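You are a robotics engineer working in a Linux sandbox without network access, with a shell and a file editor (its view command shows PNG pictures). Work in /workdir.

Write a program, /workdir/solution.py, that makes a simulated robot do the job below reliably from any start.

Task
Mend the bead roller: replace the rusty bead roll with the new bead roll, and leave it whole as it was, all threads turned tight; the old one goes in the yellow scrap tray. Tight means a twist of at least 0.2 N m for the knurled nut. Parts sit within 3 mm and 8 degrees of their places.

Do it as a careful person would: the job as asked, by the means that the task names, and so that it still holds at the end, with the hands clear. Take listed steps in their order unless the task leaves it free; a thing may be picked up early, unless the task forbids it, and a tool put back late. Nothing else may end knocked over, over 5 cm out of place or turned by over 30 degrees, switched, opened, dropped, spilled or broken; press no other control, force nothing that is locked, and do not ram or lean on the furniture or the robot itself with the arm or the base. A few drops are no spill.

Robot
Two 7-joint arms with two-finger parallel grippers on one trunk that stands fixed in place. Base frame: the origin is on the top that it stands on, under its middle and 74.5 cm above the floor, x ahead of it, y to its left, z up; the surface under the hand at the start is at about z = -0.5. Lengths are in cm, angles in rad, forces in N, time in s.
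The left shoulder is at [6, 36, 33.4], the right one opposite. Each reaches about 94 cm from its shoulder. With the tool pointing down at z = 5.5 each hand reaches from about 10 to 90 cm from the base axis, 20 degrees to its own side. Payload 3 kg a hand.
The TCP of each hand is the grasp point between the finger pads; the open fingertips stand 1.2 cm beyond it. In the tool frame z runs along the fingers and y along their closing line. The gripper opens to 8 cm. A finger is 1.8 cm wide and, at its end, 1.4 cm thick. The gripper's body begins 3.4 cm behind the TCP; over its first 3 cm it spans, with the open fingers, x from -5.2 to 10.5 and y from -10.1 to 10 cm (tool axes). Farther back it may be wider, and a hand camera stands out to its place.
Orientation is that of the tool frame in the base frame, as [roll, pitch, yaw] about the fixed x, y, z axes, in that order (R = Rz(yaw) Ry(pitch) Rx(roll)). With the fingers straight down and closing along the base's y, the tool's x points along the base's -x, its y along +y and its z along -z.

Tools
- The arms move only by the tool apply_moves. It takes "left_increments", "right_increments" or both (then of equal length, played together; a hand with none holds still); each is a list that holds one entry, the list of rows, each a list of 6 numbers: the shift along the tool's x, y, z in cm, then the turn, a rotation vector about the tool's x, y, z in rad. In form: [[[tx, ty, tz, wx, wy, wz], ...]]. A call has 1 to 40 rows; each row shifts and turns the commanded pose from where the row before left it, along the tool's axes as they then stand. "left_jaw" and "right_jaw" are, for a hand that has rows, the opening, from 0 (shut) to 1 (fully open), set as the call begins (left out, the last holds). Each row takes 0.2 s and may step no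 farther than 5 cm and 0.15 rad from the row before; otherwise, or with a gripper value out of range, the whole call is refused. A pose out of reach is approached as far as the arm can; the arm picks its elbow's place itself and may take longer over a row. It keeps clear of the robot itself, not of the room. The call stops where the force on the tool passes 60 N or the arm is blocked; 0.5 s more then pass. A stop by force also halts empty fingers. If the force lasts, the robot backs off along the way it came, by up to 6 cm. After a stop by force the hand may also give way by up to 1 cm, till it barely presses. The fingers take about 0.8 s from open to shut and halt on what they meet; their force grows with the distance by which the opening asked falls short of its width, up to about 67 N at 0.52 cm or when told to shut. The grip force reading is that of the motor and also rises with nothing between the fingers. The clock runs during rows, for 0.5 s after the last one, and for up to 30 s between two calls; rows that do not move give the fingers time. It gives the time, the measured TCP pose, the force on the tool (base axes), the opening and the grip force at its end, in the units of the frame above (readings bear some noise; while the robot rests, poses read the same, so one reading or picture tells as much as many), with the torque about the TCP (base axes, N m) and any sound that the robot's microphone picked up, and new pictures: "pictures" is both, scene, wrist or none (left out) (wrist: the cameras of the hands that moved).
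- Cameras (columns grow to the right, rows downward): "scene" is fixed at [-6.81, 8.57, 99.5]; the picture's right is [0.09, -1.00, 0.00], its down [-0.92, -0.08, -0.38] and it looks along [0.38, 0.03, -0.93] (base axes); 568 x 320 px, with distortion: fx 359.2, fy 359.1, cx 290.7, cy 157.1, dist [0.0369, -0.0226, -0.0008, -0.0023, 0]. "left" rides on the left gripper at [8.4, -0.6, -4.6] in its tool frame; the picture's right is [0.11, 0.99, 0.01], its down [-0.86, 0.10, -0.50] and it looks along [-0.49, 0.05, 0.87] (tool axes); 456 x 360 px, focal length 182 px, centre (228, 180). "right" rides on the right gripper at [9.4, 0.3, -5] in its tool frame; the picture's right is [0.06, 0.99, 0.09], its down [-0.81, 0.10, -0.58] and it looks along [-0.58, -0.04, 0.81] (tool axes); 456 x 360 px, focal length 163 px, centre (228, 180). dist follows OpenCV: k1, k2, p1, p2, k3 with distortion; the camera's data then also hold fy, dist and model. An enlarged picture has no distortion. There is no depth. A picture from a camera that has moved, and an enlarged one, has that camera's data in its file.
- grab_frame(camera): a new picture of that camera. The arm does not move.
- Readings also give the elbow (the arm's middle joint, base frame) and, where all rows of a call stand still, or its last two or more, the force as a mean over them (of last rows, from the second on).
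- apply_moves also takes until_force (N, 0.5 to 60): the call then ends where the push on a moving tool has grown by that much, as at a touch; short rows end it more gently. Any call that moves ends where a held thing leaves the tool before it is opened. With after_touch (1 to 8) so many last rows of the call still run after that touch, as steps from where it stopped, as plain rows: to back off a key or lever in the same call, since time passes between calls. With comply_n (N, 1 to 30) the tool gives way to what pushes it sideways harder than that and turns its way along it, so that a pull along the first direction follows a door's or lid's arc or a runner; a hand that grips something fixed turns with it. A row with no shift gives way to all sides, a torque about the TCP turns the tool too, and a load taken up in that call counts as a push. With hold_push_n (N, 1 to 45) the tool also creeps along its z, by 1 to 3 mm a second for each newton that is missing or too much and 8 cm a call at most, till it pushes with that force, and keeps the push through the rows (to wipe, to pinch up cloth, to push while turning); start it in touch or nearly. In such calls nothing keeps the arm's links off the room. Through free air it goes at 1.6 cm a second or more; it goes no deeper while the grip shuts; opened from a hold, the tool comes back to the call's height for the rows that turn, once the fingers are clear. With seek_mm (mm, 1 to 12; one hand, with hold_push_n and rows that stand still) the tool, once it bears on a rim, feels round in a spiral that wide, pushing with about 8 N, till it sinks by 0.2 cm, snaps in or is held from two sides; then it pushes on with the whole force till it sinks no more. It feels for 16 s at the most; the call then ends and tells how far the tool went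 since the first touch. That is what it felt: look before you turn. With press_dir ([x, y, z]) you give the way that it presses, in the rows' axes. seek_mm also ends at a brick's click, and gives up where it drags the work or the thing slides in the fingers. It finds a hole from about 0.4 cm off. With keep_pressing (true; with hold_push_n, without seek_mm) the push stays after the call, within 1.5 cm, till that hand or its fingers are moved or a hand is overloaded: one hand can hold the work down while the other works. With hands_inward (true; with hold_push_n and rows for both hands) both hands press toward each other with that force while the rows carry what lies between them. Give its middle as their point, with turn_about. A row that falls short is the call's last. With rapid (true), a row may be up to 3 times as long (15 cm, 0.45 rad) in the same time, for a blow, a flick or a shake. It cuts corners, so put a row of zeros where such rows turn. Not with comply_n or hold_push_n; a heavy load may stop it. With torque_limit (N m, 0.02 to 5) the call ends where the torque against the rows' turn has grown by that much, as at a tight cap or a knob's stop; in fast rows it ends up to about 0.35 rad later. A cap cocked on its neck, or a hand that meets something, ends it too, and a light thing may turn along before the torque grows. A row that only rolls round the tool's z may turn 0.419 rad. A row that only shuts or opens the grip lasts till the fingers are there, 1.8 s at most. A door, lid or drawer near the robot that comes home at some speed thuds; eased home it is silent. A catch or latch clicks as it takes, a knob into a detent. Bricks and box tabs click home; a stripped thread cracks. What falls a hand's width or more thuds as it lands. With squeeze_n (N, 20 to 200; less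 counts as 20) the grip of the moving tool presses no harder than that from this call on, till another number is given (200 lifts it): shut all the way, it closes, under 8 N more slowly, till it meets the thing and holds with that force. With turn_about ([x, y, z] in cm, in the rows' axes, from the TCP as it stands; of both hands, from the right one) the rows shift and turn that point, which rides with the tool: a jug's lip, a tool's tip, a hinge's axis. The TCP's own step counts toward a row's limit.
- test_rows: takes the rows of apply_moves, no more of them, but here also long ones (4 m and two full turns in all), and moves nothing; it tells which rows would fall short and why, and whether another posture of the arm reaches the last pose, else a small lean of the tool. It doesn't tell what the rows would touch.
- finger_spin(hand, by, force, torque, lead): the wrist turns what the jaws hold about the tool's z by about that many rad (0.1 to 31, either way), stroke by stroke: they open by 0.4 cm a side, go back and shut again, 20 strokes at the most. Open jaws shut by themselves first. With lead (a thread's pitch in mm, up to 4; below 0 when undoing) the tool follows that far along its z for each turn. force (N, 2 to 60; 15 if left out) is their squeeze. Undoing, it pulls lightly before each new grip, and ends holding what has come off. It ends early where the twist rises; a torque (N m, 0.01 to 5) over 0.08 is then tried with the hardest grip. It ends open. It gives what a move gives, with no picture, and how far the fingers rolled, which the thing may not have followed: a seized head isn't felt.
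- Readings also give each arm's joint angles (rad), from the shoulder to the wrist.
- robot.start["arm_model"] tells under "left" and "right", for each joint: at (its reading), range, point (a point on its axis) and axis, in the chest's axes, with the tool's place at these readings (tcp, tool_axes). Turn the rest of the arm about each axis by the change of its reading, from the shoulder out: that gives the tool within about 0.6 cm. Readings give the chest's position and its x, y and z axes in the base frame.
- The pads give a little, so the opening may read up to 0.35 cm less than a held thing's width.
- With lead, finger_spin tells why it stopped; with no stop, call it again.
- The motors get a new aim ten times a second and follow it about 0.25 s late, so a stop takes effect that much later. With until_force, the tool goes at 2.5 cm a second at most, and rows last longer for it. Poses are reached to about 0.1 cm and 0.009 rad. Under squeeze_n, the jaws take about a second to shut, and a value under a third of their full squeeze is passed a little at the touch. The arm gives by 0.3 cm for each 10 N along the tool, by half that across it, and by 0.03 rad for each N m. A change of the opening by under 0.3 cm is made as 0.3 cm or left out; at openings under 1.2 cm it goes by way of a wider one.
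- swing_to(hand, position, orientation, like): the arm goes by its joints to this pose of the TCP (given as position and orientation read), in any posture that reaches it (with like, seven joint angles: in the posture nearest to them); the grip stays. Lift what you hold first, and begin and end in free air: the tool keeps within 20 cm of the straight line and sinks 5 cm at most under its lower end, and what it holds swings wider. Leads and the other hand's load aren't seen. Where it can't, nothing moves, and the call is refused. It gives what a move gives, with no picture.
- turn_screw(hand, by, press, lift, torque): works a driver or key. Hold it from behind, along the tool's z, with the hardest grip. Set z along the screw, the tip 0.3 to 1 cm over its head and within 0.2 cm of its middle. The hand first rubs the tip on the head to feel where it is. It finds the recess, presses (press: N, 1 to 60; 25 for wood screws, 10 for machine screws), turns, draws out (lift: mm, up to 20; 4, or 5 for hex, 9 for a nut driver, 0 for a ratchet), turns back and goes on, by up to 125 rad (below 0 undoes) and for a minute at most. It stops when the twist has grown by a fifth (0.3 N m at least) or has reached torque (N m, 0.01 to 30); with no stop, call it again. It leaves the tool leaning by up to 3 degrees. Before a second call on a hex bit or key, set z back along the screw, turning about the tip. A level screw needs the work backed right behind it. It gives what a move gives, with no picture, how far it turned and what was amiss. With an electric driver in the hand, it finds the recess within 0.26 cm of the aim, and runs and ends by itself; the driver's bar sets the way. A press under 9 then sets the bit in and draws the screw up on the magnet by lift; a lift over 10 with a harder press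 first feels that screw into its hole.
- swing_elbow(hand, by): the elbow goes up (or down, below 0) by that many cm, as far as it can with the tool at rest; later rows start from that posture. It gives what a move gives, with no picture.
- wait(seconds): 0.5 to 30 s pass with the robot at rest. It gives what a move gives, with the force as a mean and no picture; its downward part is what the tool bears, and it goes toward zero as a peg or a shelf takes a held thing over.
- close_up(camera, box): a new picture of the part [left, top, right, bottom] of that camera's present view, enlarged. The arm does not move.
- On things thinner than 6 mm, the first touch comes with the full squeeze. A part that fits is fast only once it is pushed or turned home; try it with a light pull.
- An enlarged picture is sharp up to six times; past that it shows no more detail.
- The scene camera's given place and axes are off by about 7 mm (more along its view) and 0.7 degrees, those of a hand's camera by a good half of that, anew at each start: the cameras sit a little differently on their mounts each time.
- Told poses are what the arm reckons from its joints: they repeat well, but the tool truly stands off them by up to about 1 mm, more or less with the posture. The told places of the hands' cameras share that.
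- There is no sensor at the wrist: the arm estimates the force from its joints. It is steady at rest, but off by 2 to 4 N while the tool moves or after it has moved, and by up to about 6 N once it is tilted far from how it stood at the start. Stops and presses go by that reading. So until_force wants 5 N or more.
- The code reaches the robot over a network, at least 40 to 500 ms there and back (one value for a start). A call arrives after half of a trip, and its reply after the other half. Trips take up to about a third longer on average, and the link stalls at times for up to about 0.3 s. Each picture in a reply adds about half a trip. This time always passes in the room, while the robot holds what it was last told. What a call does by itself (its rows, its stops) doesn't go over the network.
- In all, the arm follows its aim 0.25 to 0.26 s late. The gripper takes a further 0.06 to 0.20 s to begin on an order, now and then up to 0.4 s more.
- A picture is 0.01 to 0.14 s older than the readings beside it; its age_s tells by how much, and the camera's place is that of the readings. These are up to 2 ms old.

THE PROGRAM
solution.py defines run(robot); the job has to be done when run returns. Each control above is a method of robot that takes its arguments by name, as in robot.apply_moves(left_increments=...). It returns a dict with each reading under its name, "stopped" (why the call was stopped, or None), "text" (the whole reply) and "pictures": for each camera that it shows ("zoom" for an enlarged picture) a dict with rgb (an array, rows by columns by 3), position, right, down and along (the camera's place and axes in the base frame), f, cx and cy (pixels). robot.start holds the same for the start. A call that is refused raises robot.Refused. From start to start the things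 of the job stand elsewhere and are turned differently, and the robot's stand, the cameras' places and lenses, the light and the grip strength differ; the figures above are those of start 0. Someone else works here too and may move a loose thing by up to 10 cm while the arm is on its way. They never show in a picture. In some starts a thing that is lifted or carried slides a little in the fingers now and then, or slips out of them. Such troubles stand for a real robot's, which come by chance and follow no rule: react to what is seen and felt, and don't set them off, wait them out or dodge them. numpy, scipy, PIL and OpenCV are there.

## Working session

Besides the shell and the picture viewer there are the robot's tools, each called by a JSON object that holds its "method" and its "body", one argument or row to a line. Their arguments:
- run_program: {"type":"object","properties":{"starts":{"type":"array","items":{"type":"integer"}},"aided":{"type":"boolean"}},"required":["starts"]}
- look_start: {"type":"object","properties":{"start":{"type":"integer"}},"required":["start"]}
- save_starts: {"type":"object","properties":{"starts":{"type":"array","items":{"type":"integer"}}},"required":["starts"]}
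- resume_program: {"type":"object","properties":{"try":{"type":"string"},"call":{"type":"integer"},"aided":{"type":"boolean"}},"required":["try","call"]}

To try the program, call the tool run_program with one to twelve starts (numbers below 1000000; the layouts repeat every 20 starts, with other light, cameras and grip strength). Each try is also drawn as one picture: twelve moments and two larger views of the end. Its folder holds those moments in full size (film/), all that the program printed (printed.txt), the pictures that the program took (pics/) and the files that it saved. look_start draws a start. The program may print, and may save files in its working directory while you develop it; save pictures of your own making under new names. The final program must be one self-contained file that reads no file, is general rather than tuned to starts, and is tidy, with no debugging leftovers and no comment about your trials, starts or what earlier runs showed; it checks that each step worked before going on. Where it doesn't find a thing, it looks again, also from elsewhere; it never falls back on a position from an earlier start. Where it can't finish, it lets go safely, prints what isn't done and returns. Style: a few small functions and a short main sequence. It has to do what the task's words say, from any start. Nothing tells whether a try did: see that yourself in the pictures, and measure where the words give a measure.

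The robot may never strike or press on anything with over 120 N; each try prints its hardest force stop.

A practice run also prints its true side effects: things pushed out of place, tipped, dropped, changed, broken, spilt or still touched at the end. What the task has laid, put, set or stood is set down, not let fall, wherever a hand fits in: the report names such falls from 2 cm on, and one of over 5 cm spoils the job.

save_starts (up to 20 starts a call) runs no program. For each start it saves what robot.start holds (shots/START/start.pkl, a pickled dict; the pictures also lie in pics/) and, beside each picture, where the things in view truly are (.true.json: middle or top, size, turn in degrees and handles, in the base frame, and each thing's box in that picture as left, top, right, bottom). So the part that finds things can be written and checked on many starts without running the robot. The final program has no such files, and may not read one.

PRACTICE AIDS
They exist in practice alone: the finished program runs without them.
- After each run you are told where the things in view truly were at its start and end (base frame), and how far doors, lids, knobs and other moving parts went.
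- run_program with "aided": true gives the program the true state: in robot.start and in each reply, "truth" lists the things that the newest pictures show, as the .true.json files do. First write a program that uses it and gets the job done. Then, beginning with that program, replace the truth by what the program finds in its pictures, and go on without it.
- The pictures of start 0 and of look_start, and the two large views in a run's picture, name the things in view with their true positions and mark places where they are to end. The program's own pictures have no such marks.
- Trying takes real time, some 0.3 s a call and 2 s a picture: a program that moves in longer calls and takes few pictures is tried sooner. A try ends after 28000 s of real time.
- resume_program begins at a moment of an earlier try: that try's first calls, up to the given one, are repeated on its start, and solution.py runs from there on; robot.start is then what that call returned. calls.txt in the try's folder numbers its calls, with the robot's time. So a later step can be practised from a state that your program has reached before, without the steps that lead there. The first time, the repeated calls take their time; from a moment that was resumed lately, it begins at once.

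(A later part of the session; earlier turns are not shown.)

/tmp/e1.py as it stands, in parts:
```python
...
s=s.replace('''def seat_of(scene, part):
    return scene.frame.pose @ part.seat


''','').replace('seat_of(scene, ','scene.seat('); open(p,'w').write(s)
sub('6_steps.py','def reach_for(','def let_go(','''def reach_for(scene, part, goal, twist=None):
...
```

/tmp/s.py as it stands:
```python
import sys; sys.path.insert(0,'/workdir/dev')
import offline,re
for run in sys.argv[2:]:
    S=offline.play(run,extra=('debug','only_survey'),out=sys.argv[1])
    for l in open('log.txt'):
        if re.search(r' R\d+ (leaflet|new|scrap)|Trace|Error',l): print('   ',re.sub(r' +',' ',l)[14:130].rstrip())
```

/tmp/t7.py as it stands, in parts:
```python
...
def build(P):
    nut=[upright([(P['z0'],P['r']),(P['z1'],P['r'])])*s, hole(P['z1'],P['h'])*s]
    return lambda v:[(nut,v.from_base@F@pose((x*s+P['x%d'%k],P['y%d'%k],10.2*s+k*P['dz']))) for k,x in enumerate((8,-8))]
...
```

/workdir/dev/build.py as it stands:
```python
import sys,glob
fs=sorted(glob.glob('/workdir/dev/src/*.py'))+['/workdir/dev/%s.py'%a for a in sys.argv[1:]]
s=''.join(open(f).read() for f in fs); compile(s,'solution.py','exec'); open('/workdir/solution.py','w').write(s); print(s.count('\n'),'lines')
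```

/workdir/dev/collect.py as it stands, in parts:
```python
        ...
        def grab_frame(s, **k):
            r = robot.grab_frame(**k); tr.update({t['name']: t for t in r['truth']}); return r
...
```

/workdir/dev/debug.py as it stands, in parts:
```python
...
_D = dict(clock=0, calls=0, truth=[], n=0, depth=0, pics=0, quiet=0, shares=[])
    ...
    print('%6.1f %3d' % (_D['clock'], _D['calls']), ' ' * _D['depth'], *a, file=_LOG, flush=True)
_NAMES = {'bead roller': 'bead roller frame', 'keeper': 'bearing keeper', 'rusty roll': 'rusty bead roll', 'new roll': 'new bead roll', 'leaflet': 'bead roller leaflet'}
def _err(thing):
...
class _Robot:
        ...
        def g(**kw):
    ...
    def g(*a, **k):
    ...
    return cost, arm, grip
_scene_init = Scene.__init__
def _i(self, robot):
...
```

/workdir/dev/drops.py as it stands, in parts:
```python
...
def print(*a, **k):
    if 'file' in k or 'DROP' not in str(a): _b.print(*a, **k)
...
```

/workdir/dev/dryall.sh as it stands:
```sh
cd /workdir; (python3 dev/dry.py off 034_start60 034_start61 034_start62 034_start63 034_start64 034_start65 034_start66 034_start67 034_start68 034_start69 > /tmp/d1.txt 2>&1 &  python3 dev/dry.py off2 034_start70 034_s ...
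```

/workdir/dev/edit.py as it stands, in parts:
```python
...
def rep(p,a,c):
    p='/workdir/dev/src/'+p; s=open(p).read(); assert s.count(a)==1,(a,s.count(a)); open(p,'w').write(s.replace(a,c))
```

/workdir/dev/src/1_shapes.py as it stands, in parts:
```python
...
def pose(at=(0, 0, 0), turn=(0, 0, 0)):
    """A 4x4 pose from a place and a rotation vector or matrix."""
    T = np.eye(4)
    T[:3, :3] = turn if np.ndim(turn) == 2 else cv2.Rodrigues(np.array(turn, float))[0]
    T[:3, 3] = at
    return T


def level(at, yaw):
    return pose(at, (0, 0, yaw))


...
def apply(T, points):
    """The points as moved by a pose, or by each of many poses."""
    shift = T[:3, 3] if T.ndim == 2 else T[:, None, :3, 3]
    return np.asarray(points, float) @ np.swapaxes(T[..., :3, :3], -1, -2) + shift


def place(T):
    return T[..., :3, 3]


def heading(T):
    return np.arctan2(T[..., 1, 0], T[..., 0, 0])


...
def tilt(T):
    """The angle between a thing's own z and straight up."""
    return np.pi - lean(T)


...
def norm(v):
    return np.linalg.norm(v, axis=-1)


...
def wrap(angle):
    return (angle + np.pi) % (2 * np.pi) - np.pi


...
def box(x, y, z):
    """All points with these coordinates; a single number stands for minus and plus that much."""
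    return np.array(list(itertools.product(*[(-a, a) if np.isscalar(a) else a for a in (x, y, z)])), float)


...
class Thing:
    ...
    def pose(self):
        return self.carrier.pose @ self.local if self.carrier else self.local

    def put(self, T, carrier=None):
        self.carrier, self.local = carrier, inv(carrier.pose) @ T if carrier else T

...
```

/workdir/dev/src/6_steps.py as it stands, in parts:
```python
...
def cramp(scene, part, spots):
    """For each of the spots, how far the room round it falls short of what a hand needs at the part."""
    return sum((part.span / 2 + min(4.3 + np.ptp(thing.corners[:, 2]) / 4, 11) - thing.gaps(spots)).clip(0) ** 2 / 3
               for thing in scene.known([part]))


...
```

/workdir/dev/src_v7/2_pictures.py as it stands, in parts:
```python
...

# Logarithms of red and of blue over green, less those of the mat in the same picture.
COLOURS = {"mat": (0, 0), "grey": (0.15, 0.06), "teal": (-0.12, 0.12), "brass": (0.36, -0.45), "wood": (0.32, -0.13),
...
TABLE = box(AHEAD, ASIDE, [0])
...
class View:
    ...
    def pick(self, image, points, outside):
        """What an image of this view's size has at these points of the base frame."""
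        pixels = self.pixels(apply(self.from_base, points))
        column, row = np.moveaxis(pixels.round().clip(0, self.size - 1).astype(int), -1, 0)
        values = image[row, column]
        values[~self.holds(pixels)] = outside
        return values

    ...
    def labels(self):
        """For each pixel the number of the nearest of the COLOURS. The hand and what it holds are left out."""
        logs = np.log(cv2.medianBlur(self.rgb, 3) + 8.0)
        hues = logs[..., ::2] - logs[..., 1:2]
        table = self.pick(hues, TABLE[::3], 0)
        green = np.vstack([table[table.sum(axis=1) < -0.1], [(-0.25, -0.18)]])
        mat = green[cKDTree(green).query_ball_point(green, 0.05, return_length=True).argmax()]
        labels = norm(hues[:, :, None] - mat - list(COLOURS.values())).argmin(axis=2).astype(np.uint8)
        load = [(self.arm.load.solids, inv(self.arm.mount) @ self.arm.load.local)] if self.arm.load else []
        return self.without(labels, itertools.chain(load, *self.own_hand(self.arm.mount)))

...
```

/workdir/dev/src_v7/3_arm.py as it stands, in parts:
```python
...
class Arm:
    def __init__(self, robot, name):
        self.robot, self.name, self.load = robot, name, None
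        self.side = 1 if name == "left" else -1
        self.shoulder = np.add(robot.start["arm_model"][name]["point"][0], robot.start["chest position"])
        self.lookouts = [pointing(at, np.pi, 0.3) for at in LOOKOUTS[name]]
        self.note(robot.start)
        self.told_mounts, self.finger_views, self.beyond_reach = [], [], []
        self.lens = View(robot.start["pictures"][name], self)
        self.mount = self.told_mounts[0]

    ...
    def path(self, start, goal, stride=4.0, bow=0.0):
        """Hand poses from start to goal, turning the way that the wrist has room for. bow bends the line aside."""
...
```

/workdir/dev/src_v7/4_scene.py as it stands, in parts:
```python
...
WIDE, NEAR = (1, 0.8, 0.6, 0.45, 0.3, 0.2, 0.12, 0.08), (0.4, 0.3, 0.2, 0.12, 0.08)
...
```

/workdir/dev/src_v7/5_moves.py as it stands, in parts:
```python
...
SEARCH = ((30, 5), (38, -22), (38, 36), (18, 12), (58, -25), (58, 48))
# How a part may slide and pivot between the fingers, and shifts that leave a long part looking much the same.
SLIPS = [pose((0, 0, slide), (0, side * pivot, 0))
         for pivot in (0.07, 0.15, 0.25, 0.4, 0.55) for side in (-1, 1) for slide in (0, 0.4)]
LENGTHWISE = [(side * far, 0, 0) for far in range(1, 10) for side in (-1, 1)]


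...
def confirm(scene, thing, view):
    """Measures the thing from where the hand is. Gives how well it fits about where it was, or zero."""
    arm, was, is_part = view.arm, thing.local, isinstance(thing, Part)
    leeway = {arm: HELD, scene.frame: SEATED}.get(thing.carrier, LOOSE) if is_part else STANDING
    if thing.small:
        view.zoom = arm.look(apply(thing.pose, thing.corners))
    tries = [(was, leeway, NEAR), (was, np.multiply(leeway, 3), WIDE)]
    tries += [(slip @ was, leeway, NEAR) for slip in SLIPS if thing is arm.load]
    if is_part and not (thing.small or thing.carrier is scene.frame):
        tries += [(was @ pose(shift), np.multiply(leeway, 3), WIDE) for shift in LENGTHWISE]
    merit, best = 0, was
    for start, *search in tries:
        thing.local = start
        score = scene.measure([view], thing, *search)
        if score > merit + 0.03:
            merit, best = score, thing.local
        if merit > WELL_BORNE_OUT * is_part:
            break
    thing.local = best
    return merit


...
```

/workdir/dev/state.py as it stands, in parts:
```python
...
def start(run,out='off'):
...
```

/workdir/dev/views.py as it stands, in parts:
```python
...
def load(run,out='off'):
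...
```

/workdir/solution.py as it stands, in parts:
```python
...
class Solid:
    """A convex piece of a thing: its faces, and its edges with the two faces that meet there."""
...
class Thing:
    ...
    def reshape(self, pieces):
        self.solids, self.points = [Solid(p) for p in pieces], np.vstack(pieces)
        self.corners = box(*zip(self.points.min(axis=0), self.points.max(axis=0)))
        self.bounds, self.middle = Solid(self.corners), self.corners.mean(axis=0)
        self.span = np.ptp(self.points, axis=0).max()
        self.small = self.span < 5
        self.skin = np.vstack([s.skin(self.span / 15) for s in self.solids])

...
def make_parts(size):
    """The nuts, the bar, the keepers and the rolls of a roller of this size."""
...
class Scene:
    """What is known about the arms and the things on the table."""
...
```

View /tmp/a.png

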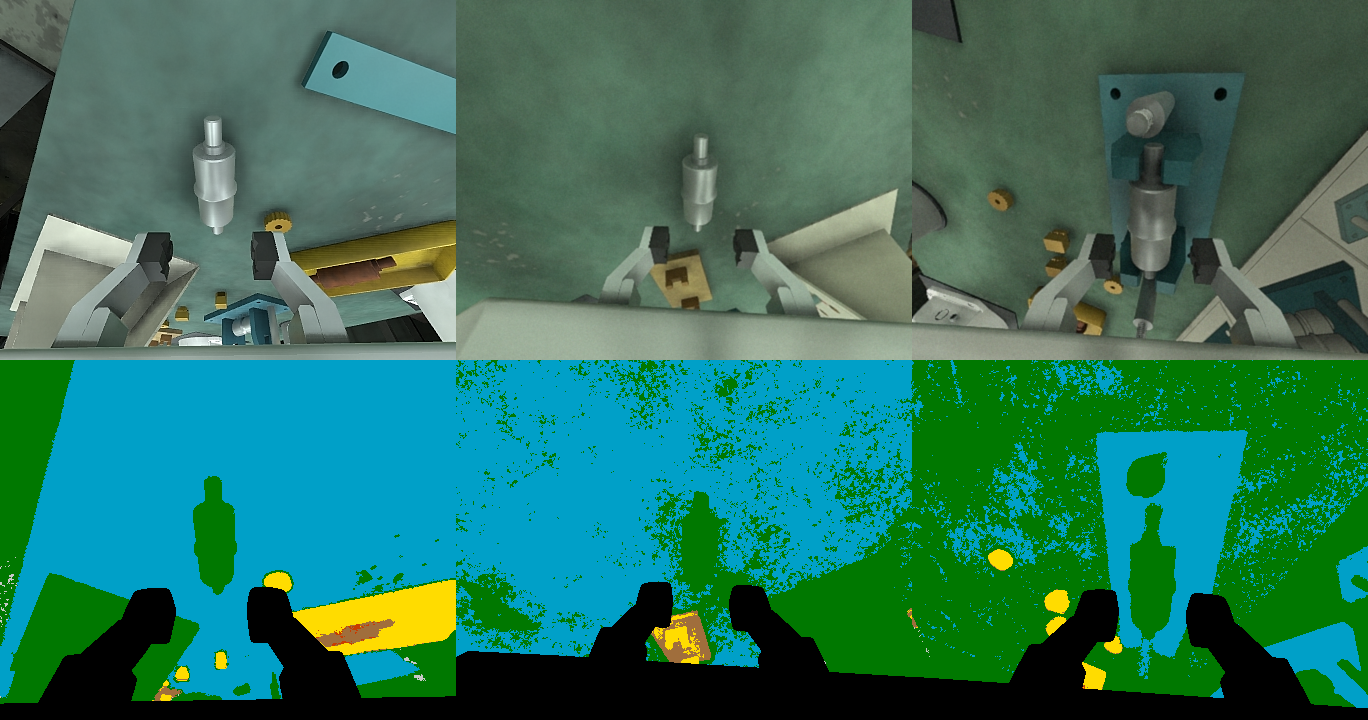

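```bash
cd /workdir && cat > /tmp/p.py <<'E'
import sys; sys.path.insert(0,'/workdir/dev')
from views import *
import cv2,re
from scipy.spatial import cKDTree
for run in ('038_start102','039_start104','039_start109','039_start115'):
    S,scene,parts,view=load(run); M={'left':[],'right':[]}
    for n,r in enumerate(view.recs):
        if r[0]=='grab_frame':
            v=view(n,False)
            logs = np.log(cv2.medianBlur(v.rgb, 3) + 8.0); hues = logs[..., ::2] - logs[..., 1:2]
            out=[]
            for T in (S.TABLE[::3], S.TABLE[S.norm(S.TABLE-S.place(v.told))<1.6*v.told[2,3]]):
                table = v.pick(hues, T, 0)
                green = np.vstack([table[table.sum(axis=1) < -0.1], [(-0.25, -0.18)]])
                out+=list(green[cKDTree(green).query_ball_point(green, 0.05, return_length=True).argmax()])
            M[v.arm.name].append(out)
    for k,m in M.items():
        m=np.array(m); med=np.median(m,axis=0); d=m-med
        print(run,k,len(m),med.round(2),'first',d[0].round(2),'dev old',np.percentile(S.norm(d[:,:2]),[50,80,95,100]).round(3),'near',np.percentile(S.norm(d[:,2:]),[50,80,95,100]).round(3))
E
python3 /tmp/p.py
```

```text
038_start102 left 2 [-0.29  0.06 -0.29  0.06] first [ 0.  0. -0.  0.] dev old [0. 0. 0. 0.] near [0. 0. 0. 0.]
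038_start102 right 165 [-0.25 -0.08 -0.26 -0.08] first [-0.    0.01  0.01  0.  ] dev old [0.01 0.01 0.04 0.18] near [0.01 0.02 0.03 0.03]
039_start104 left 18 [-0.26 -0.18 -0.27 -0.19] first [-0.   -0.    0.01  0.01] dev old [0.02 0.17 0.18 0.18] near [0.01 0.01 0.01 0.01]
039_start104 right 189 [-0.23 -0.1  -0.23 -0.11] first [-0.01  0.01  0.    0.  ] dev old [0.01 0.01 0.03 0.19] near [0.01 0.01 0.02 0.03]
039_start109 left 26 [-0.25 -0.22 -0.26 -0.23] first [-0.    0.    0.01  0.  ] dev old [0.01 0.22 0.23 0.23] near [0.01 0.01 0.01 0.02]
039_start109 right 143 [-0.2  -0.16 -0.21 -0.17] first [-0. -0.  0. -0.] dev old [0.01 0.01 0.02 0.03] near [0.01 0.01 0.02 0.03]
039_start115 left 14 [-0.17 -0.13 -0.17 -0.14] first [-0.   -0.01  0.    0.  ] dev old [0.01 0.06 0.15 0.15] near [0.01 0.01 0.01 0.01]
039_start115 right 131 [-0.09 -0.14 -0.1  -0.14] first [-0.    0.    0.01  0.  ] dev old [0.01 0.01 0.02 0.02] near [0.01 0.01 0.02 0.04]
```

```bash
cd /workdir && cat > /tmp/p.py <<'E'
import sys,glob,json,numpy as np,cv2,itertools
from PIL import Image
from scipy.spatial import cKDTree
T=np.array(list(itertools.product(range(4,74),range(-56,66),[0])),float)
out=[]
for run in sorted(glob.glob('runs/03[3-9]_start*')):
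    for cam in('left','right'):
      for f in sorted(glob.glob(run+'/pics/*_%s.png'%cam))[1:3]:
        d=json.load(open(f[:-3]+'json')); rgb=np.array(Image.open(f).convert('RGB'))
        logs=np.log(cv2.medianBlur(rgb,3)+8.); hues=logs[...,::2]-logs[...,1:2]
        pos=np.array(d['position']); R=np.array([d[k] for k in('right','down','along')])
        P=T[np.linalg.norm(T-pos,axis=1)<1.6*pos[2]][::3]; c=(P-pos)@R.T; px=(np.array([d['cx'],d['cy']])+d['f']*c[:,:2]/c[:,2:].clip(1e-3)).astype(int)
        ok=(px>3).all(1)&(px<(452,356)).all(1); t=hues[px[ok,1],px[ok,0]]
        m=t[cKDTree(t).query_ball_point(t,.05,return_length=True).argmax()]; g=t[t.sum(1)<-.1]
        mg=g[cKDTree(g).query_ball_point(g,.05,return_length=True).argmax()]
        out.append((m.sum(),np.linalg.norm(m-mg),(np.linalg.norm(t-m,axis=1)<.05).mean()))
out=np.array(out); print(len(out),np.percentile(out,[0,5,50,95,100],axis=0).round(3))
E
python3 /tmp/p.py
```

```text
336 [[-0.584  0.     0.406]
 [-0.509  0.     0.466]
 [-0.337  0.     0.588]
 [-0.196  0.     0.706]
 [-0.138  0.012  0.845]]
```

```bash
cd /workdir && python3 - <<'E'
import sys; sys.path.insert(0,'/workdir/dev')
from edit import *
rep('2_pictures.py',"""        table = self.pick(hues, TABLE[::3], 0)
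        green = np.vstack([table[table.sum(axis=1) < -0.1], [(-0.25, -0.18)]])
        mat = green[cKDTree(green).query_ball_point(green, 0.05, return_length=True).argmax()]
""","""        below = self.pick(hues, TABLE[norm(TABLE - place(self.told)) < 1.6 * self.told[2, 3]][::3], np.inf)
        below = below[np.isfinite(below[:, 0])]
        if len(below) > 300:
            self.arm.mat_hues.append(below[cKDTree(below).query_ball_point(below, 0.05, return_length=True).argmax()])
        mat = np.median(self.arm.mat_hues, axis=0)
""")
rep('2_pictures.py',"less those of the mat in the same picture.","less those of the mat as the same camera shows it.")
rep('3_arm.py',"self.told_mounts, self.finger_views, self.beyond_reach = [], [], []","self.told_mounts, self.mat_hues, self.finger_views, self.beyond_reach = [], [], [], []")
rep('5_moves.py',"""# How a part may slide and pivot between the fingers, and shifts that leave a long part looking much the same.
""","""# How a part may slide and pivot between the fingers, and moves that leave a long part looking much the same.
""")
rep('5_moves.py',"""LENGTHWISE = [(side * far, 0, 0) for far in range(1, 10) for side in (-1, 1)]
""","""LENGTHWISE = [pose((side * far, 0, 0)) for far in range(1, 10) for side in (-1, 1)]
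ASKEW = [level(shift, yaw) for shift in box((0, -1, 1), (0, -1, 1), [0]) for yaw in (-0.2, 0.2, -0.4, 0.4)]
""")
rep('5_moves.py',"""        tries += [(was @ pose(shift), np.multiply(leeway, 3), WIDE) for shift in LENGTHWISE]
""","""        tries += [(was @ move, np.multiply(leeway, 3), WIDE) for move in LENGTHWISE + ASKEW * (not thing.carrier)]
""")
E
cat > /tmp/p.py <<'E'
import sys; sys.path.insert(0,'/workdir/dev')
from views import *
import cv2,re,time
run='039_start109'
S,scene,parts,view=load(run); new=parts[-1]
def err(v):
    t=[t for t in v.truth if t['name']=='new bead roll'][0]
    return (S.apply(new.pose,new.middle)-t['centre']).round(2), round(np.degrees(S.wrap(2*(S.heading(new.pose)-np.radians(t['yaw'])))/2)), round(np.degrees(S.tilt(new.pose)))
P=new.pose
for n in (184,186,188):
    new.put(P); v=view(n); print(err(v),end=' '); t=time.time(); S.confirm(scene,scene.rest,v); print(S.confirm(scene,new,v),err(v),time.time()-t)
print([len(a.mat_hues) for a in scene.arms])
E
python3 /tmp/p.py; cat runs/off/log.txt | grep "R0" | cut -c1-160
```

```text
(array([-0.17,  0.52,  0.26]), 7, 8) 1.224740695953369 (array([-0.16, -0.11,  0.06]), 0, 2) 2.552759885787964
(array([-0.17,  0.52,  0.26]), 7, 8) 1.1106796383857727 (array([-0.07, -0.04, -0.  ]), -1, 3) 2.5105738639831543
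(array([-0.17,  0.52,  0.26]), 7, 8) 1.157575798034668 (array([0.08, 0.07, 0.05]), 0, 2) 2.5912675857543945
[6, 4]
  10.5  12   R001 bead roller OK 4 4 ERR [-0.05  0.06 -0.03] yaw 0 tilt 0/0 1.2s [0.83 0.76] [0.82 0.77] [0.82 0.77]
  10.5  12   R002 scrap tray OK 4 4 ERR [0.09 0.31 0.01] yaw -0 tilt 0/0 0.6s [0.84 1.  ] [0.39 0.72] [0.39 0.68]
  10.5  12   R003 roll rest OK 4 4 ERR [-0.1   0.01 -0.  ] yaw 0 tilt 0/0 0.7s [0.88 0.61] [0.88 0.61] [0.42 0.45]
  10.5  12   R004 leaflet OK 4 4 ERR [0.32 0.07 0.  ] yaw -0 tilt 0/0 0.7s [0.82 0.94] [0.82 0.94] [0.82 0.92]
  32.6  24  R006 new roll OK 4 4 ERR [-0.17  0.52  0.26] yaw 7 tilt 11/8 0.6s [0.49 0.87] [0.4  0.95] [0.5  0.64]
```

```bash
cd /workdir && cat >> /tmp/p.py <<'E'
good=new.pose; rng=np.random.default_rng(0)
for n in (184,186,188,190):
  v=view(n); S.confirm(scene,scene.rest,v)
  for k in range(4):
    new.put(good@S.level((*rng.uniform(-1.3,1.3,2),0),rng.uniform(-.45,.45))); a=err(v); m=S.confirm(scene,new,v); print(n,*a,'->','%.2f'%m,*err(v))
E
python3 /tmp/p.py | tail -16
```

```text
184 [-0.47  0.5   0.06] -23 2 -> 1.23 [-0.15 -0.1   0.06] 0 2
184 [ 1.54 -0.23  0.04] 22 2 -> 1.22 [-0.15 -0.1   0.06] 0 2
184 [ 0.03 -0.58  0.02] 3 2 -> 1.22 [-0.15 -0.1   0.06] 0 2
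184 [-0.68 -1.1  -0.  ] -25 2 -> 1.23 [-0.15 -0.1   0.06] 0 2
186 [-1.23  0.86  0.07] 12 2 -> 1.15 [-0.06 -0.05 -0.01] 0 2
186 [ 1.2  -0.5   0.03] 2 2 -> 1.15 [-0.08 -0.06  0.03] 0 2
186 [0.49 0.45 0.06] -24 2 -> 1.20 [-0.05 -0.04 -0.  ] 0 2
186 [1.15 0.02 0.05] 8 2 -> 1.22 [-0.05 -0.04 -0.01] 0 2
188 [-0.31  0.25  0.05] 26 2 -> 1.25 [-0.06 -0.01 -0.14] 0 2
188 [-0.91 -0.83  0.01] 8 2 -> 1.26 [ 0.    0.01 -0.1 ] 0 2
188 [-0.49  0.16  0.05] -18 2 -> 1.26 [-0.02 -0.   -0.15] 0 2
188 [-0.44 -0.2   0.03] -9 2 -> 1.21 [ 0.    0.01 -0.12] 0 2
190 [ 0.48 -0.86  0.01] 23 2 -> 1.21 [-0.15 -0.05 -0.11] -1 3
190 [0.49 0.03 0.05] -9 2 -> 1.20 [-0.15 -0.04 -0.1 ] -2 3
190 [-0.31  0.38  0.06] -5 2 -> 1.20 [0.01 0.07 0.  ] 0 2
190 [-1.13  0.36  0.05] 7 2 -> 1.14 [-0.15 -0.03 -0.09] -2 3
```

```bash
cd /workdir; python3 dev/build.py debug && cat dev/drops.py
```

```text
1705 lines

# practice probe: lets each part fall once per step somewhere along its (planned, clear) way, to exercise the recovery
_rng = np.random.default_rng(); _follow = Arm.follow; _attempt = attempt
def attempt(step, scene, *parts):
    _D['drop'] = True
    return _attempt(step, scene, *parts)
def _f(self, poses, **options):
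    if self.load and _D['drop'] and not options and len(poses) >= 3 and norm(place(poses[0] - poses[-1])[:2]) > 6:
        _D['drop'] = False; k = int(_rng.integers(0, len(poses) + 1))
        if k: _follow(self, poses[:k])
        part = self.unload(); part.lose()
        _follow(self, poses[k:k + 2], opening=part.width + 0.8)
        raise Trouble('DROP ' + part.name[:3])
    return _follow(self, poses, **options)
Arm.follow = _f
import builtins as _b
def print(*a, **k):
    if 'file' in k or 'DROP' not in str(a): _b.print(*a, **k)
_find = find
def find(scene, thing):
    try: return _find(scene, thing)
    except Trouble as t:
        if 'nowhere' in str(t): raise RuntimeError(str(t))
        raise
```

{"method": "run_program", "body": {
  "starts": [113,109],
  "aided": true
}}

```text
start 113: the program ran to its end; ended at 684 s after 500 calls; force stops 0; side effects: none; picture: runs/040_start113/film.png
truly, at the start (base frame, cm): bead roller frame middle [34.1, 8.2, 4.5], turned -111.0 degrees; new bead roll middle [36.6, 43.3, 2.1], turned 34.0 degrees; bridge bar middle [34.1, 8.2, 8.6], turned -111.0 degrees; bearing keeper middle [35.8, 12.7, 7.0], turned -111.0 degrees; knurled nut middle [36.8, 15.3, 9.8], turned 151.0 degrees; knurled nut middle [31.5, 1.1, 9.7], turned -117.0 degrees; rusty bead roll middle [34.1, 8.2, 5.2], turned -111.0 degrees; yellow scrap tray top [32.2, -17.9, -0.4], turned -115.0 degrees; bead roller leaflet middle [58.4, 20.9, 12.5], turned -92.0 degrees; roll rest middle [37.6, 43.3, 0.9], turned -94.0 degrees
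truly, at the end (base frame, cm): bead roller frame middle [34.0, 8.2, 4.5], turned -111.0 degrees; new bead roll middle [34.0, 8.1, 5.2], turned -111.0 degrees; bridge bar middle [34.1, 8.2, 8.6], turned -111.0 degrees; bearing keeper middle [35.7, 12.6, 7.0], turned -111.0 degrees; bearing keeper middle [32.4, 3.7, 7.0], turned -111.0 degrees; knurled nut middle [36.7, 15.3, 9.6], turned 10.0 degrees; knurled nut middle [31.3, 1.1, 9.6], turned -157.0 degrees; rusty bead roll middle [32.3, -18.3, 1.4], turned -137.0 degrees; yellow scrap tray top [32.2, -17.9, -0.4], turned -115.0 degrees; roll rest middle [37.6, 43.3, 0.9], turned -94.0 degrees
The bead roller is mended.
clock 684 calls 500 pics 213 real 1111 cpu 84

start 109: the program ran to its end; ended at 775 s after 472 calls; force stops 0; side effects: none; picture: runs/040_start109/film.png
truly, at the start (base frame, cm): bead roller frame middle [37.5, 18.6, 5.2], turned -76.0 degrees; new bead roll middle [32.0, 41.4, 2.7], turned 21.0 degrees; bridge bar middle [37.5, 18.6, 9.5], turned -76.0 degrees; bearing keeper middle [36.3, 23.4, 7.8], turned -76.0 degrees; bearing keeper middle [38.8, 13.8, 7.8], turned -76.0 degrees; knurled nut middle [35.6, 26.3, 10.6], turned -76.0 degrees; knurled nut middle [39.5, 10.9, 10.6], turned 177.0 degrees; rusty bead roll middle [37.5, 18.6, 5.9], turned -76.0 degrees; yellow scrap tray top [29.2, -20.1, 0.1], turned -90.0 degrees; bead roller leaflet middle [59.2, 10.1, 13.0], turned -91.0 degrees; roll rest middle [32.0, 41.4, 1.5], turned -123.0 degrees
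truly, at the end (base frame, cm): bead roller frame middle [37.5, 18.6, 5.2], turned -76.0 degrees; new bead roll middle [37.6, 18.7, 5.9], turned -76.0 degrees; bridge bar middle [37.5, 18.7, 9.5], turned -76.0 degrees; bearing keeper middle [36.3, 23.4, 7.8], turned -76.0 degrees; bearing keeper middle [38.8, 13.8, 7.8], turned -76.0 degrees; knurled nut middle [35.6, 26.3, 10.6], turned 52.0 degrees; knurled nut middle [39.5, 10.9, 10.6], turned 31.0 degrees; rusty bead roll middle [32.6, -19.9, 1.9], turned -110.0 degrees; yellow scrap tray top [29.2, -20.1, 0.1], turned -90.0 degrees; roll rest middle [32.0, 41.4, 1.5], turned -123.0 degrees; shop rag middle [56.0, 89.7, 16.8], its own corners [[51.0, 96.3, 15.9], [58.0, 97.4, 16.0], [68.1, 88.2, 18.6], [51.9, 77.6, 16.1]], 53% lying open; orange t-shirt middle [21.6, 80.8, 3.8], its own corners (two of the hem, then the upper outer ends) [[10.6, 80.8, 0.4], [23.3, 82.0, -0.2], [12.0, 70.4, 0.8], [13.8, 87.5, -0.2]], the middle of its top edge [33.5, 78.8, 0.2], 13% lying open
The bead roller is mended.
clock 775 calls 472 pics 186 real 1158 cpu 91
```

```bash
cd /workdir && cat dev/build.py dev/offline.py
```

```text
import sys,glob
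fs=sorted(glob.glob('/workdir/dev/src/*.py'))+['/workdir/dev/%s.py'%a for a in sys.argv[1:]]
s=''.join(open(f).read() for f in fs); compile(s,'solution.py','exec'); open('/workdir/solution.py','w').write(s); print(s.count('\n'),'lines')
"""offline.py RUN [upto]: run the present source on the recorded replies of a run (log in /workdir/runs/off/). As a module: play(run, upto) -> S"""
import sys, os, glob, pickle, types, numpy as np
sys.path.insert(0,'/workdir/dev')
from PIL import Image
class End(BaseException): pass
def records(run):
    out=[]; f=open(f'/workdir/runs/{run}/replies.pkl','rb')
    try:
        while 1: out.append(pickle.load(f))
    except EOFError: return out
class Tape:
    class Refused(Exception): pass
    def __init__(s, run, upto=10**9):
        s.recs=records(run); s.dir=f'/workdir/runs/{run}/pics/'; s.upto=upto; s.n=0; s.calls=0
        s.pics=[p for p in sorted(glob.glob(s.dir+'*.png'), key=lambda p:int(os.path.basename(p).split('_')[0])) if not os.path.basename(p).startswith('000_')]
        s.start=s.recs[0][2]
        for c,p in s.start['pictures'].items(): p['rgb']=np.array(Image.open(s.dir+f'000_{c}.png').convert('RGB'))
    def __getattr__(s,k):
        def g(**kw):
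            s.n+=1
            if s.calls>=s.upto or s.n>=len(s.recs): raise End('end')
            k0,kw0,r=s.recs[s.n]
            if k0!=k: raise End('differs at call %d: %s, was %s'%(s.calls+1,k,k0))
            if 'refused' in r: raise s.Refused(r['refused'])
            s.calls+=1; r=dict(r); r['pictures']={c:dict(p,rgb=np.array(Image.open(s.pics.pop(0)).convert('RGB'))) for c,p in r['pictures'].items()}
            return r
        return g
def module(extra=('debug',), out='off'):
    d='/workdir/runs/'+out; os.makedirs(d,exist_ok=True); os.chdir(d)
    for f in glob.glob('m*.jpg'): os.remove(f)
    S=types.ModuleType('S')
    for f in sorted(glob.glob('/workdir/dev/%s/*.py'%os.environ.get('SRC','src')))+['/workdir/dev/%s.py'%e for e in extra]: exec(compile(open(f).read(),f,'exec'),S.__dict__)
    S.VIEWS=[]; init=S.View.__init__
    def i(self,*a): init(self,*a); self.call=S._D['calls']; S.VIEWS.append(self); del S.VIEWS[:-40]
    S.View.__init__=i
    return S
def play(run, upto=10**9, extra=('debug',), out='off'):
    S=module(extra,out)
    try: S.run(Tape(run,upto))
    except End as e: print(run, e)
    S.scene=S._D['scene']; return S
if __name__=='__main__': play(sys.argv[1], int((sys.argv+[10**9])[2]), ('debug',*sys.argv[3:]))
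```

```bash
cd /workdir && python3 - <<'E'
s=open('dev/debug.py').read()
s=s.replace("_scene_init = Scene.__init__","""_set_right = set_right
def set_right(scene, part):
    who = lambda c: c and (c.name if isinstance(c, Arm) else 'frame')
    _pickle.dump(dict(things=[([s.points.round(4) for s in t.solids] if n < 4 else None, t.local, who(t.carrier), t.last_seen) for n, t in enumerate(scene.things)], height=scene.height, home=scene.home, room=scene.room.astype('f2'), table=scene.table.points[ConvexHull(scene.table.points).vertices], at_work=scene.at_work.name, arms=[(a.mount, np.mean(a.told_mounts, axis=0), getattr(a, 'mat_hues', [])[:4]) for a in scene.arms], left=len(_D.get('steps', ()))), open('state%03d.pkl' % _D['calls'], 'wb'))
    return _set_right(scene, part)
_mend = mend
def mend(scene, steps):
    _D['steps'] = steps; return _mend(scene, steps)
_scene_init = Scene.__init__""")
open('dev/debug.py','w').write(s)
open('dev/resume.py','w').write('''
# practice: go on from a saved state
import base64 as _b64, zlib as _z
_ST = _pickle.loads(_z.decompress(_b64.b64decode(_STATE)))
def survey(scene):
    for t, (pts, *_) in zip(scene.things[:4], _ST['things']): t.reshape(pts)
    parts = nuts, bar, keepers, old, new = make_parts(scene.frame.span / 20)
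    scene.things += [*nuts, bar, *keepers, old, new]; who = {a.name: a for a in scene.arms}; who['frame'] = scene.frame
    for t, (_, local, c, seen) in zip(scene.things, _ST['things']):
        t.local, t.carrier, t.last_seen = local, who.get(c), seen
        if isinstance(t.carrier, Arm): t.carrier.load = t
    scene.height, scene.home, scene.room, scene.table, scene.at_work = _ST['height'], _ST['home'], _ST['room'].astype(float), Solid(_ST['table']), who[_ST['at_work']]
    for a, (m, told, hues) in zip(scene.arms, _ST['arms']): a.mount, a.told_mounts, a.mat_hues = m, [told] * 30, list(hues)
    return parts
_attempt_r = attempt
def attempt(step, scene, *parts):
    if step is withdraw or _ST['left'] - _STEPS < len(_D['steps']) <= _ST['left']: return _attempt_r(step, scene, *parts)
''')
open('dev/build.py','w').write('''"""build.py [debug] [drops] [resume:RUN:CALL[:STEPS]]"""
import sys,glob,base64,zlib
s=''.join(open(f).read() for f in sorted(glob.glob('/workdir/dev/src/*.py')))
for a in sys.argv[1:]:
    a,*r=a.split(':')
    if r: s+='_STATE = %r; _STEPS = %s\\n'%(base64.b64encode(zlib.compress(open('/workdir/runs/%s/state%03d.pkl'%(r[0],int(r[1])),'rb').read())),(r+[1])[2])
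    s+=open('/workdir/dev/%s.py'%a).read()
compile(s,'solution.py','exec'); open('/workdir/solution.py','w').write(s); print(s.count('\\n'),'lines')
''')
E
SRC=src_v7 python3 dev/offline.py 039_start113 257; ls runs/off/state*; sed -n 255,259p runs/039_start113/calls.txt | cut -c1-150
```

```text
039_start113 differs at call 165: apply_moves, was grab_frame
runs/off/state025.pkl
runs/off/state064.pkl
runs/off/state095.pkl
runs/off/state109.pkl
runs/off/state128.pkl
runs/off/state147.pkl
runs/off/state162.pkl
255 470.1 s apply_moves
256 470.1 s grab_frame
257 470.2 s close_up
258 501.4 s apply_moves
259 505.1 s apply_moves
```

```bash
cd /workdir; tail -8 runs/off/log.txt | cut -c1-190; echo; awk '$2>=160 && $2<=167' runs/039_start113/log.txt | cut -c1-190
```

```text
 275.3 162   m049 rusty roll OK - sc [0.83 1.  ] d [ 0.18 -0.31 -0.16] [-0.001, 0.087, -0.024] ERR [-0.07 -0.01 -0.19] yaw -1 tilt 13/5 #1 1.0s
 275.3 162  grip 9.1 left [35.21 42.57  2.29] in part [1.52 0.04 0.27] lean 0.21 twist 1.22 strain 0.00 clear 0.09 4.9s
 275.3 162  > fit new roll
 275.3 162   grip 9.4 left [35.21 42.57  2.29] in part [1.52 0.04 0.27] lean 0.21 twist 1.22 strain 0.00 clear 0.09 5.1s
 275.3 162   grip 9.4 left [35.21 42.57  2.29] in part [1.52 0.04 0.27] lean 0.21 twist 1.22 strain 0.00 clear 0.09 5.1s
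 275.3 162   > reach_for new roll left
 283.0 163    . apply_ r 12  [ 42.01 -48.08  37.89] F [-2.7 -1.9  1.3] Mz 0.18 w 4.18 q [-0.42 -0.36  0.12  2.29 -0.04  1.5  -0.3 ] 
 287.7 164    . apply_ l 8 {'left_jaw': 0.53} [38.22 41.83  9.33] F [-0.8 -1.8  2. ] Mz -0.04 w 4.22 q [ 0.24 -0.03 -0.39  2.86 -0.88  0.47 -1.86] 

 274.0 160    . apply_ r 11 {'until_force': 6} [ 31.04 -18.98   1.59] F [-1.3  0.  -2.5] Mz 0.25 w 2.96 q [ 0.17  0.28  0.35  2.86  0.14  0.19 -0.4 ] 
 274.0 160    = lower -0.12
 275.3 161   . apply_ r 3 {'right_jaw': 0.53} [ 31.87 -18.99   5.49] F [-1.8 -1.3 -0.3] Mz 0.11 w 4.18 q [ 0.13  0.12  0.42  2.87  0.22  0.34 -0.45] 
 275.3 162   m049 rusty roll OK - sc [0.85 1.  ] d [ 0.19 -0.29 -0.19] [0.0, 0.102, -0.026] ERR [-0.07  0.   -0.23] yaw -1 tilt 13/6 #1 1.0s
 275.3 162  grip 4.5 left [35.32 42.54  2.33] in part [1.48 0.04 0.26] lean 0.22 twist 1.25 strain 0.00 clear 0.13 0.9s
 275.3 162  > fit new roll
 275.3 162   grip 5.0 left [37.85 44.15  2.77] in part [-1.56  0.09  0.27] lean 0.34 twist -1.81 strain 0.09 clear 0.16 1.4s
 275.3 162   grip 5.0 left [37.85 44.15  2.77] in part [-1.56  0.09  0.27] lean 0.34 twist -1.81 strain 0.09 clear 0.16 1.4s
 275.3 162   > reach_for new roll left
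 283.0 163    . apply_ r 12  [ 42.01 -48.08  37.89] F [-2.7 -1.9  1.3] Mz 0.18 w 4.18 q [-0.42 -0.36  0.12  2.29 -0.04  1.5  -0.3 ] 
 287.7 164    . apply_ l 21 {'left_jaw': 0.53} [38.22 41.83  9.33] F [-0.8 -1.8  2. ] Mz -0.04 w 4.22 q [ 0.24 -0.03 -0.39  2.86 -0.88  0.47 -1.86] 
 287.7 165    m050 roll rest OK - sc [0.92 0.65] d [0.14 0.05 0.04] [0.0, 0.0, 0.004] ERR [0.06 0.04 0.02] yaw 0 tilt 0/0 #0 0.1s
 287.7 165    m051 new roll OK - sc [0.78 1.  ] d [ 0.07  0.02 -0.12] [0.0, -0.117, 0.001] ERR [0.02 0.11 0.06] yaw -1 tilt 11/2 #1 0.9s
 291.2 166    . apply_ l 4 {'until_force': 9} [38.37 43.43  5.35] F [ 1.6 -1.1  1.9] Mz 0.17 w 4.22 q [ 0.21  0.16 -0.41  2.8  -0.7   0.37 -2.06] 
 291.2 167    m052 roll rest OK - sc [0.89 0.75] d [ 0.03  0.01 -0.02] [0.0, 0.0, 0.001] ERR [ 0.08  0.05 -0.  ] yaw 0 tilt 0/0 #0 0.1s
 291.2 167    m053 new roll OK - sc [0.85 1.  ] d [ 0.04  0.02 -0.06] [-0.0, -0.023, 0.01] ERR [ 0.06  0.13 -0.  ] yaw -0 tilt 11/0 #0 1.1s
```

```bash
cd /workdir && python3 - <<'E'
import pickle,numpy as np
st=pickle.load(open('runs/off/state162.pkl','rb')); T=st['things']
s=np.ptp(np.vstack(T[0][0])[:,0])/20
def at(x,z):
    M=np.eye(4); M[:3,3]=(x*s,0,z*s); return M
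# things: frame tray rest leaflet trunk nut nut bar keeper keeper old new
T[8]=(None,at(5,7),'frame',None); T[9]=(None,None,None,T[9][1]); T[11]=(None,at(0,6.3),'frame',None)
st['left']=5; st['at_work']='right'
st['arms']=[(m,t,[]) for m,t,_ in st['arms']]
pickle.dump(st,open('runs/039_start113/state257.pkl','wb'))
E
python3 dev/build.py debug resume:039_start113:257
```

```text
1731 lines
```

{"method": "resume_program", "body": {
  "try": "039_start113",
  "call": 257,
  "aided": true
}}

```text
start 113: the program ran to its end; ended at 470 s after 0 calls; force stops 0; side effects: none; picture: runs/041_start113/film.png
truly, at the start (base frame, cm): bead roller frame middle [34.1, 8.2, 4.5], turned -111.0 degrees; new bead roll middle [36.6, 43.3, 2.1], turned 34.0 degrees; bridge bar middle [34.1, 8.2, 8.6], turned -111.0 degrees; bearing keeper middle [35.8, 12.7, 7.0], turned -111.0 degrees; knurled nut middle [36.8, 15.3, 9.8], turned 151.0 degrees; knurled nut middle [31.5, 1.1, 9.7], turned -117.0 degrees; rusty bead roll middle [34.1, 8.2, 5.2], turned -111.0 degrees; yellow scrap tray top [32.2, -17.9, -0.4], turned -115.0 degrees; bead roller leaflet middle [58.4, 20.9, 12.5], turned -92.0 degrees; roll rest middle [37.6, 43.3, 0.9], turned -94.0 degrees
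truly, at the end (base frame, cm): bead roller frame middle [34.0, 8.1, 4.5], turned -110.0 degrees; new bead roll middle [34.1, 8.1, 5.2], turned 70.0 degrees; bridge bar middle [54.1, -20.9, -0.4], turned -150.0 degrees; bearing keeper middle [8.8, -1.3, 0.4], turned -140.0 degrees; bearing keeper middle [32.3, 3.7, 7.0], turned -110.0 degrees; knurled nut middle [33.1, 27.1, -0.1], turned 60.0 degrees; knurled nut middle [18.0, 6.1, -0.1], turned -135.0 degrees; rusty bead roll middle [32.4, -18.1, 1.4], turned -136.0 degrees; yellow scrap tray top [32.2, -17.9, -0.4], turned -115.0 degrees; scrap tray middle [32.2, -17.9, 0.6], turned -115.0 degrees; roll rest middle [37.6, 43.3, 0.9], turned -94.0 degrees; bead roller leaflet middle [58.4, 20.9, 12.5], turned -92.0 degrees
         ~~~^^^^^^^^^^^^^^^^
  File "solution.py", line 533, in __init__
    self.lens = View(robot.start["pictures"][name], self)
                     ~~~~~~~~~~~~~~~~~~~~~~~^^^^^^
KeyError: 'right'

clock 0 calls 0 pics 0 real 0 cpu 1
```

```bash
cd /workdir && cat >> dev/resume.py <<'E'
_run_r = run
def run(robot):
    pics = {c: robot.grab_frame(camera=c)['pictures'][c] for c in ('left', 'right')}
    robot.start.update(robot.wait(seconds=0.5)); robot.start['pictures'] = pics
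    robot.start.setdefault('chest position', [0, 0, 33.4]); robot.start.setdefault('arm_model', {'left': {'point': [[6, 36, 0]]}, 'right': {'point': [[6, -36, 0]]}})
    _run_r(robot)
E
python3 - <<'E'
import pickle
print(pickle.load(open('/workdir/runs/039_start113/replies.pkl','rb'))[2]['arm_model']['left']['point'][0])
E
python3 dev/build.py debug resume:039_start113:257
```

```text
[6.0, 36.0, 0.0]
1737 lines
```

{"method": "resume_program", "body": {
  "try": "039_start113",
  "call": 257,
  "aided": true
}}

```text
start 113: the program ran to its end; ended at 740 s after 116 calls; force stops 0; side effects: none; picture: runs/042_start113/film.png
truly, at the start (base frame, cm): bead roller frame middle [34.1, 8.2, 4.5], turned -111.0 degrees; new bead roll middle [36.6, 43.3, 2.1], turned 34.0 degrees; bridge bar middle [34.1, 8.2, 8.6], turned -111.0 degrees; bearing keeper middle [35.8, 12.7, 7.0], turned -111.0 degrees; knurled nut middle [36.8, 15.3, 9.8], turned 151.0 degrees; knurled nut middle [31.5, 1.1, 9.7], turned -117.0 degrees; rusty bead roll middle [34.1, 8.2, 5.2], turned -111.0 degrees; yellow scrap tray top [32.2, -17.9, -0.4], turned -115.0 degrees; bead roller leaflet middle [58.4, 20.9, 12.5], turned -92.0 degrees; roll rest middle [37.6, 43.3, 0.9], turned -94.0 degrees
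truly, at the end (base frame, cm): bead roller frame middle [34.0, 8.1, 4.5], turned -110.0 degrees; new bead roll middle [34.1, 8.1, 5.2], turned 70.0 degrees; bridge bar middle [54.1, -20.9, -0.4], turned -150.0 degrees; bearing keeper middle [35.6, 12.5, 7.0], turned -110.0 degrees; bearing keeper middle [32.3, 3.7, 7.0], turned -110.0 degrees; knurled nut middle [33.1, 27.1, -0.1], turned 60.0 degrees; knurled nut middle [18.0, 6.1, -0.1], turned -135.0 degrees; rusty bead roll middle [32.4, -18.1, 1.4], turned -136.0 degrees; yellow scrap tray top [32.2, -17.9, -0.4], turned -115.0 degrees; roll rest middle [37.6, 43.3, 0.9], turned -94.0 degrees
  return _methods._mean(a, axis=axis, dtype=dtype,
  ret = ret.dtype.type(ret / rcount)
The bead roller is mended.
clock 740 calls 113 pics 63 real 334 cpu 114
```

```bash
cd /workdir && python3 - <<'E'
import sys; sys.path.insert(0,'/workdir/dev')
from edit import *
rep('6_steps.py',"min(4.3 + np.ptp(thing.corners[:, 2]) / 4, 11)","min(4.3 + np.ptp(thing.corners[:, 2]) / 4, 14.5)")
E
grep -v "^.\{11\} *\. " runs/042_start113/log.txt | cut -c1-150 | head -40; (bash dev/dryall.sh > /tmp/dryall.txt 2>&1 &) ; python3 dev/build.py debug drops
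```

```text
   0.0   0  > find keeper
 488.0   9   > inspect keeper
 508.9  22    R001 keeper NO 1 90 lost 19.9s [0.53 0.04] [0.46 0.02] [0.46 0.02]
 508.9  22    = inspect 0.0
 508.9  22   > inspect keeper
 543.6  34    R002 keeper NO 1 90 lost 24.6s [0.48 0.02] [0.47 0.02] [0.42 0.02]
 543.6  34    = inspect 0.0
 543.6  34   > inspect keeper
 588.3  47    R003 keeper OK 1 90 ERR [ 0.01 -0.09 -0.05] yaw -1 tilt 0/0 20.2s [0.89 1.  ] [0.88 1.  ] [0.88 1.  ]
 588.3  47    = inspect 1.0
 588.3  47  grip 11142.0 right [ 8.82 -1.38  1.71] in part [0.  0.  2.5] lean 0.01 twist 1.56 strain 2.01 clear -2.71 0.0s
 588.3  47  > turn_over keeper
 588.3  47   > reach_for keeper left
 623.9  51    m004 keeper OK - sc [0.97 0.04] d [ 0.05  0.14 -0.11] [0.003, 0.008, 0.008] ERR [ 0.05  0.05 -0.16] yaw -0 tilt 0/0 #0 0.2s
 626.4  54    m005 keeper OK - sc [0.99 0.04] d [-0.04  0.01 -0.17] [-0.001, 0.0, 0.002] ERR [ 0.01  0.06 -0.33] yaw -0 tilt 0/0 #0 0.2s
 630.2  56   > lift left keeper
 631.4  59   m006 keeper OK left sc [0.99 1.  ] d [ 0.01  0.   -0.12] [-0.001, -0.0, 0.0] ERR [ 0.05  0.01 -0.2 ] yaw 1 tilt 0/0 #0 0.1s
 631.4  59   > put_on_mat left
 640.1  62    m007 keeper OK left sc [0.97 1.  ] d [0.04 0.01 0.01] [-0.016, -0.0, -0.002] ERR [ 0.1   0.01 -0.22] yaw 0 tilt 0/1 #0 0.1s
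 641.9  63    > lower left
 644.2  64     = lower 0.086
 645.6  67    m008 keeper OK - sc [0.99 0.04] d [-0.01  0.14 -0.45] [-0.027, 0.028, -0.005] ERR [ 0.05  0.17 -0.5 ] yaw -1 tilt 0/2 #1 0.2s
 645.6  67    > find keeper
 667.7  77     > inspect keeper
 686.9  89      R009 keeper OK 1 90 ERR [-0.02 -0.07 -0.04] yaw -1 tilt 0/0 24.5s [0.9  0.99] [0.89 0.99] [0.89 0.99]
 686.9  89      = inspect 1.0
 686.9  89  grip 0.1 right [17.88 -3.18  1.72] in part [0.  0.  2.5] lean 0.00 twist -1.50 strain 0.00 clear 1.29 0.0s
 686.9  89  > fit keeper
 686.9  89   grip 0.2 right [17.88 -3.18  1.72] in part [0.  0.  2.5] lean 0.00 twist -1.50 strain 0.00 clear 1.29 0.0s
 686.9  89   > reach_for keeper right
 717.2  92    m010 keeper OK - sc [0.99 0.99] d [ 0.04  0.02 -0.12] [-0.0, -0.014, 0.008] ERR [ 0.03 -0.05 -0.16] yaw -0 tilt 0/1 #0 0.1s
 719.7  95    m011 keeper OK - sc [0.99 1.  ] d [ 0.04  0.04 -0.04] [0.0, 0.004, 0.001] ERR [ 0.07 -0.02 -0.19] yaw -0 tilt 0/1 #0 0.1s
 723.2  97   > lift right keeper
 724.4 100   m012 keeper OK right sc [0.98 1.  ] d [ 0.02 -0.01 -0.08] [0.001, 0.017, 0.001] ERR [-0.01 -0.07 -0.12] yaw -0 tilt 0/0 #0 0.1s
 724.4 100   > guide_in right keeper
 727.8 102    m013 bead roller OK - sc [0.84 0.91] d [ 0.    0.04 -0.03] [0.0, 0.0, -0.0] ERR [-0.01 -0.05 -0.17] yaw -0 tilt 0/0 #0 0.1s
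 727.8 103    m014 keeper OK right sc [0.97 1.  ] d [ 0.03 -0.   -0.01] [0.001, -0.012, 0.001] ERR [ 0.    0.01 -0.12] yaw -0 tilt 0/1 #0 0.1s
 729.7 105    m015 bead roller OK - sc [0.8 1. ] d [-0.01 -0.01  0.02] [0.0, 0.0, 0.002] ERR [-0.03 -0.06 -0.14] yaw -0 tilt 0/0 #0 0.1s
 729.7 106    m016 keeper OK right sc [0.97 1.  ] d [-0.02 -0.    0.01] [0.001, 0.02, 0.0] ERR [-0.05 -0.01 -0.09] yaw -0 tilt 1/1 #0 0.1s
 731.0 108    m017 bead roller OK - sc [0.79 0.96] d [ 0.02 -0.06 -0.01] [0.0, 0.0, -0.003] ERR [-0.01 -0.12 -0.15] yaw -1 tilt 0/0 #0 0.1s
1737 lines
```

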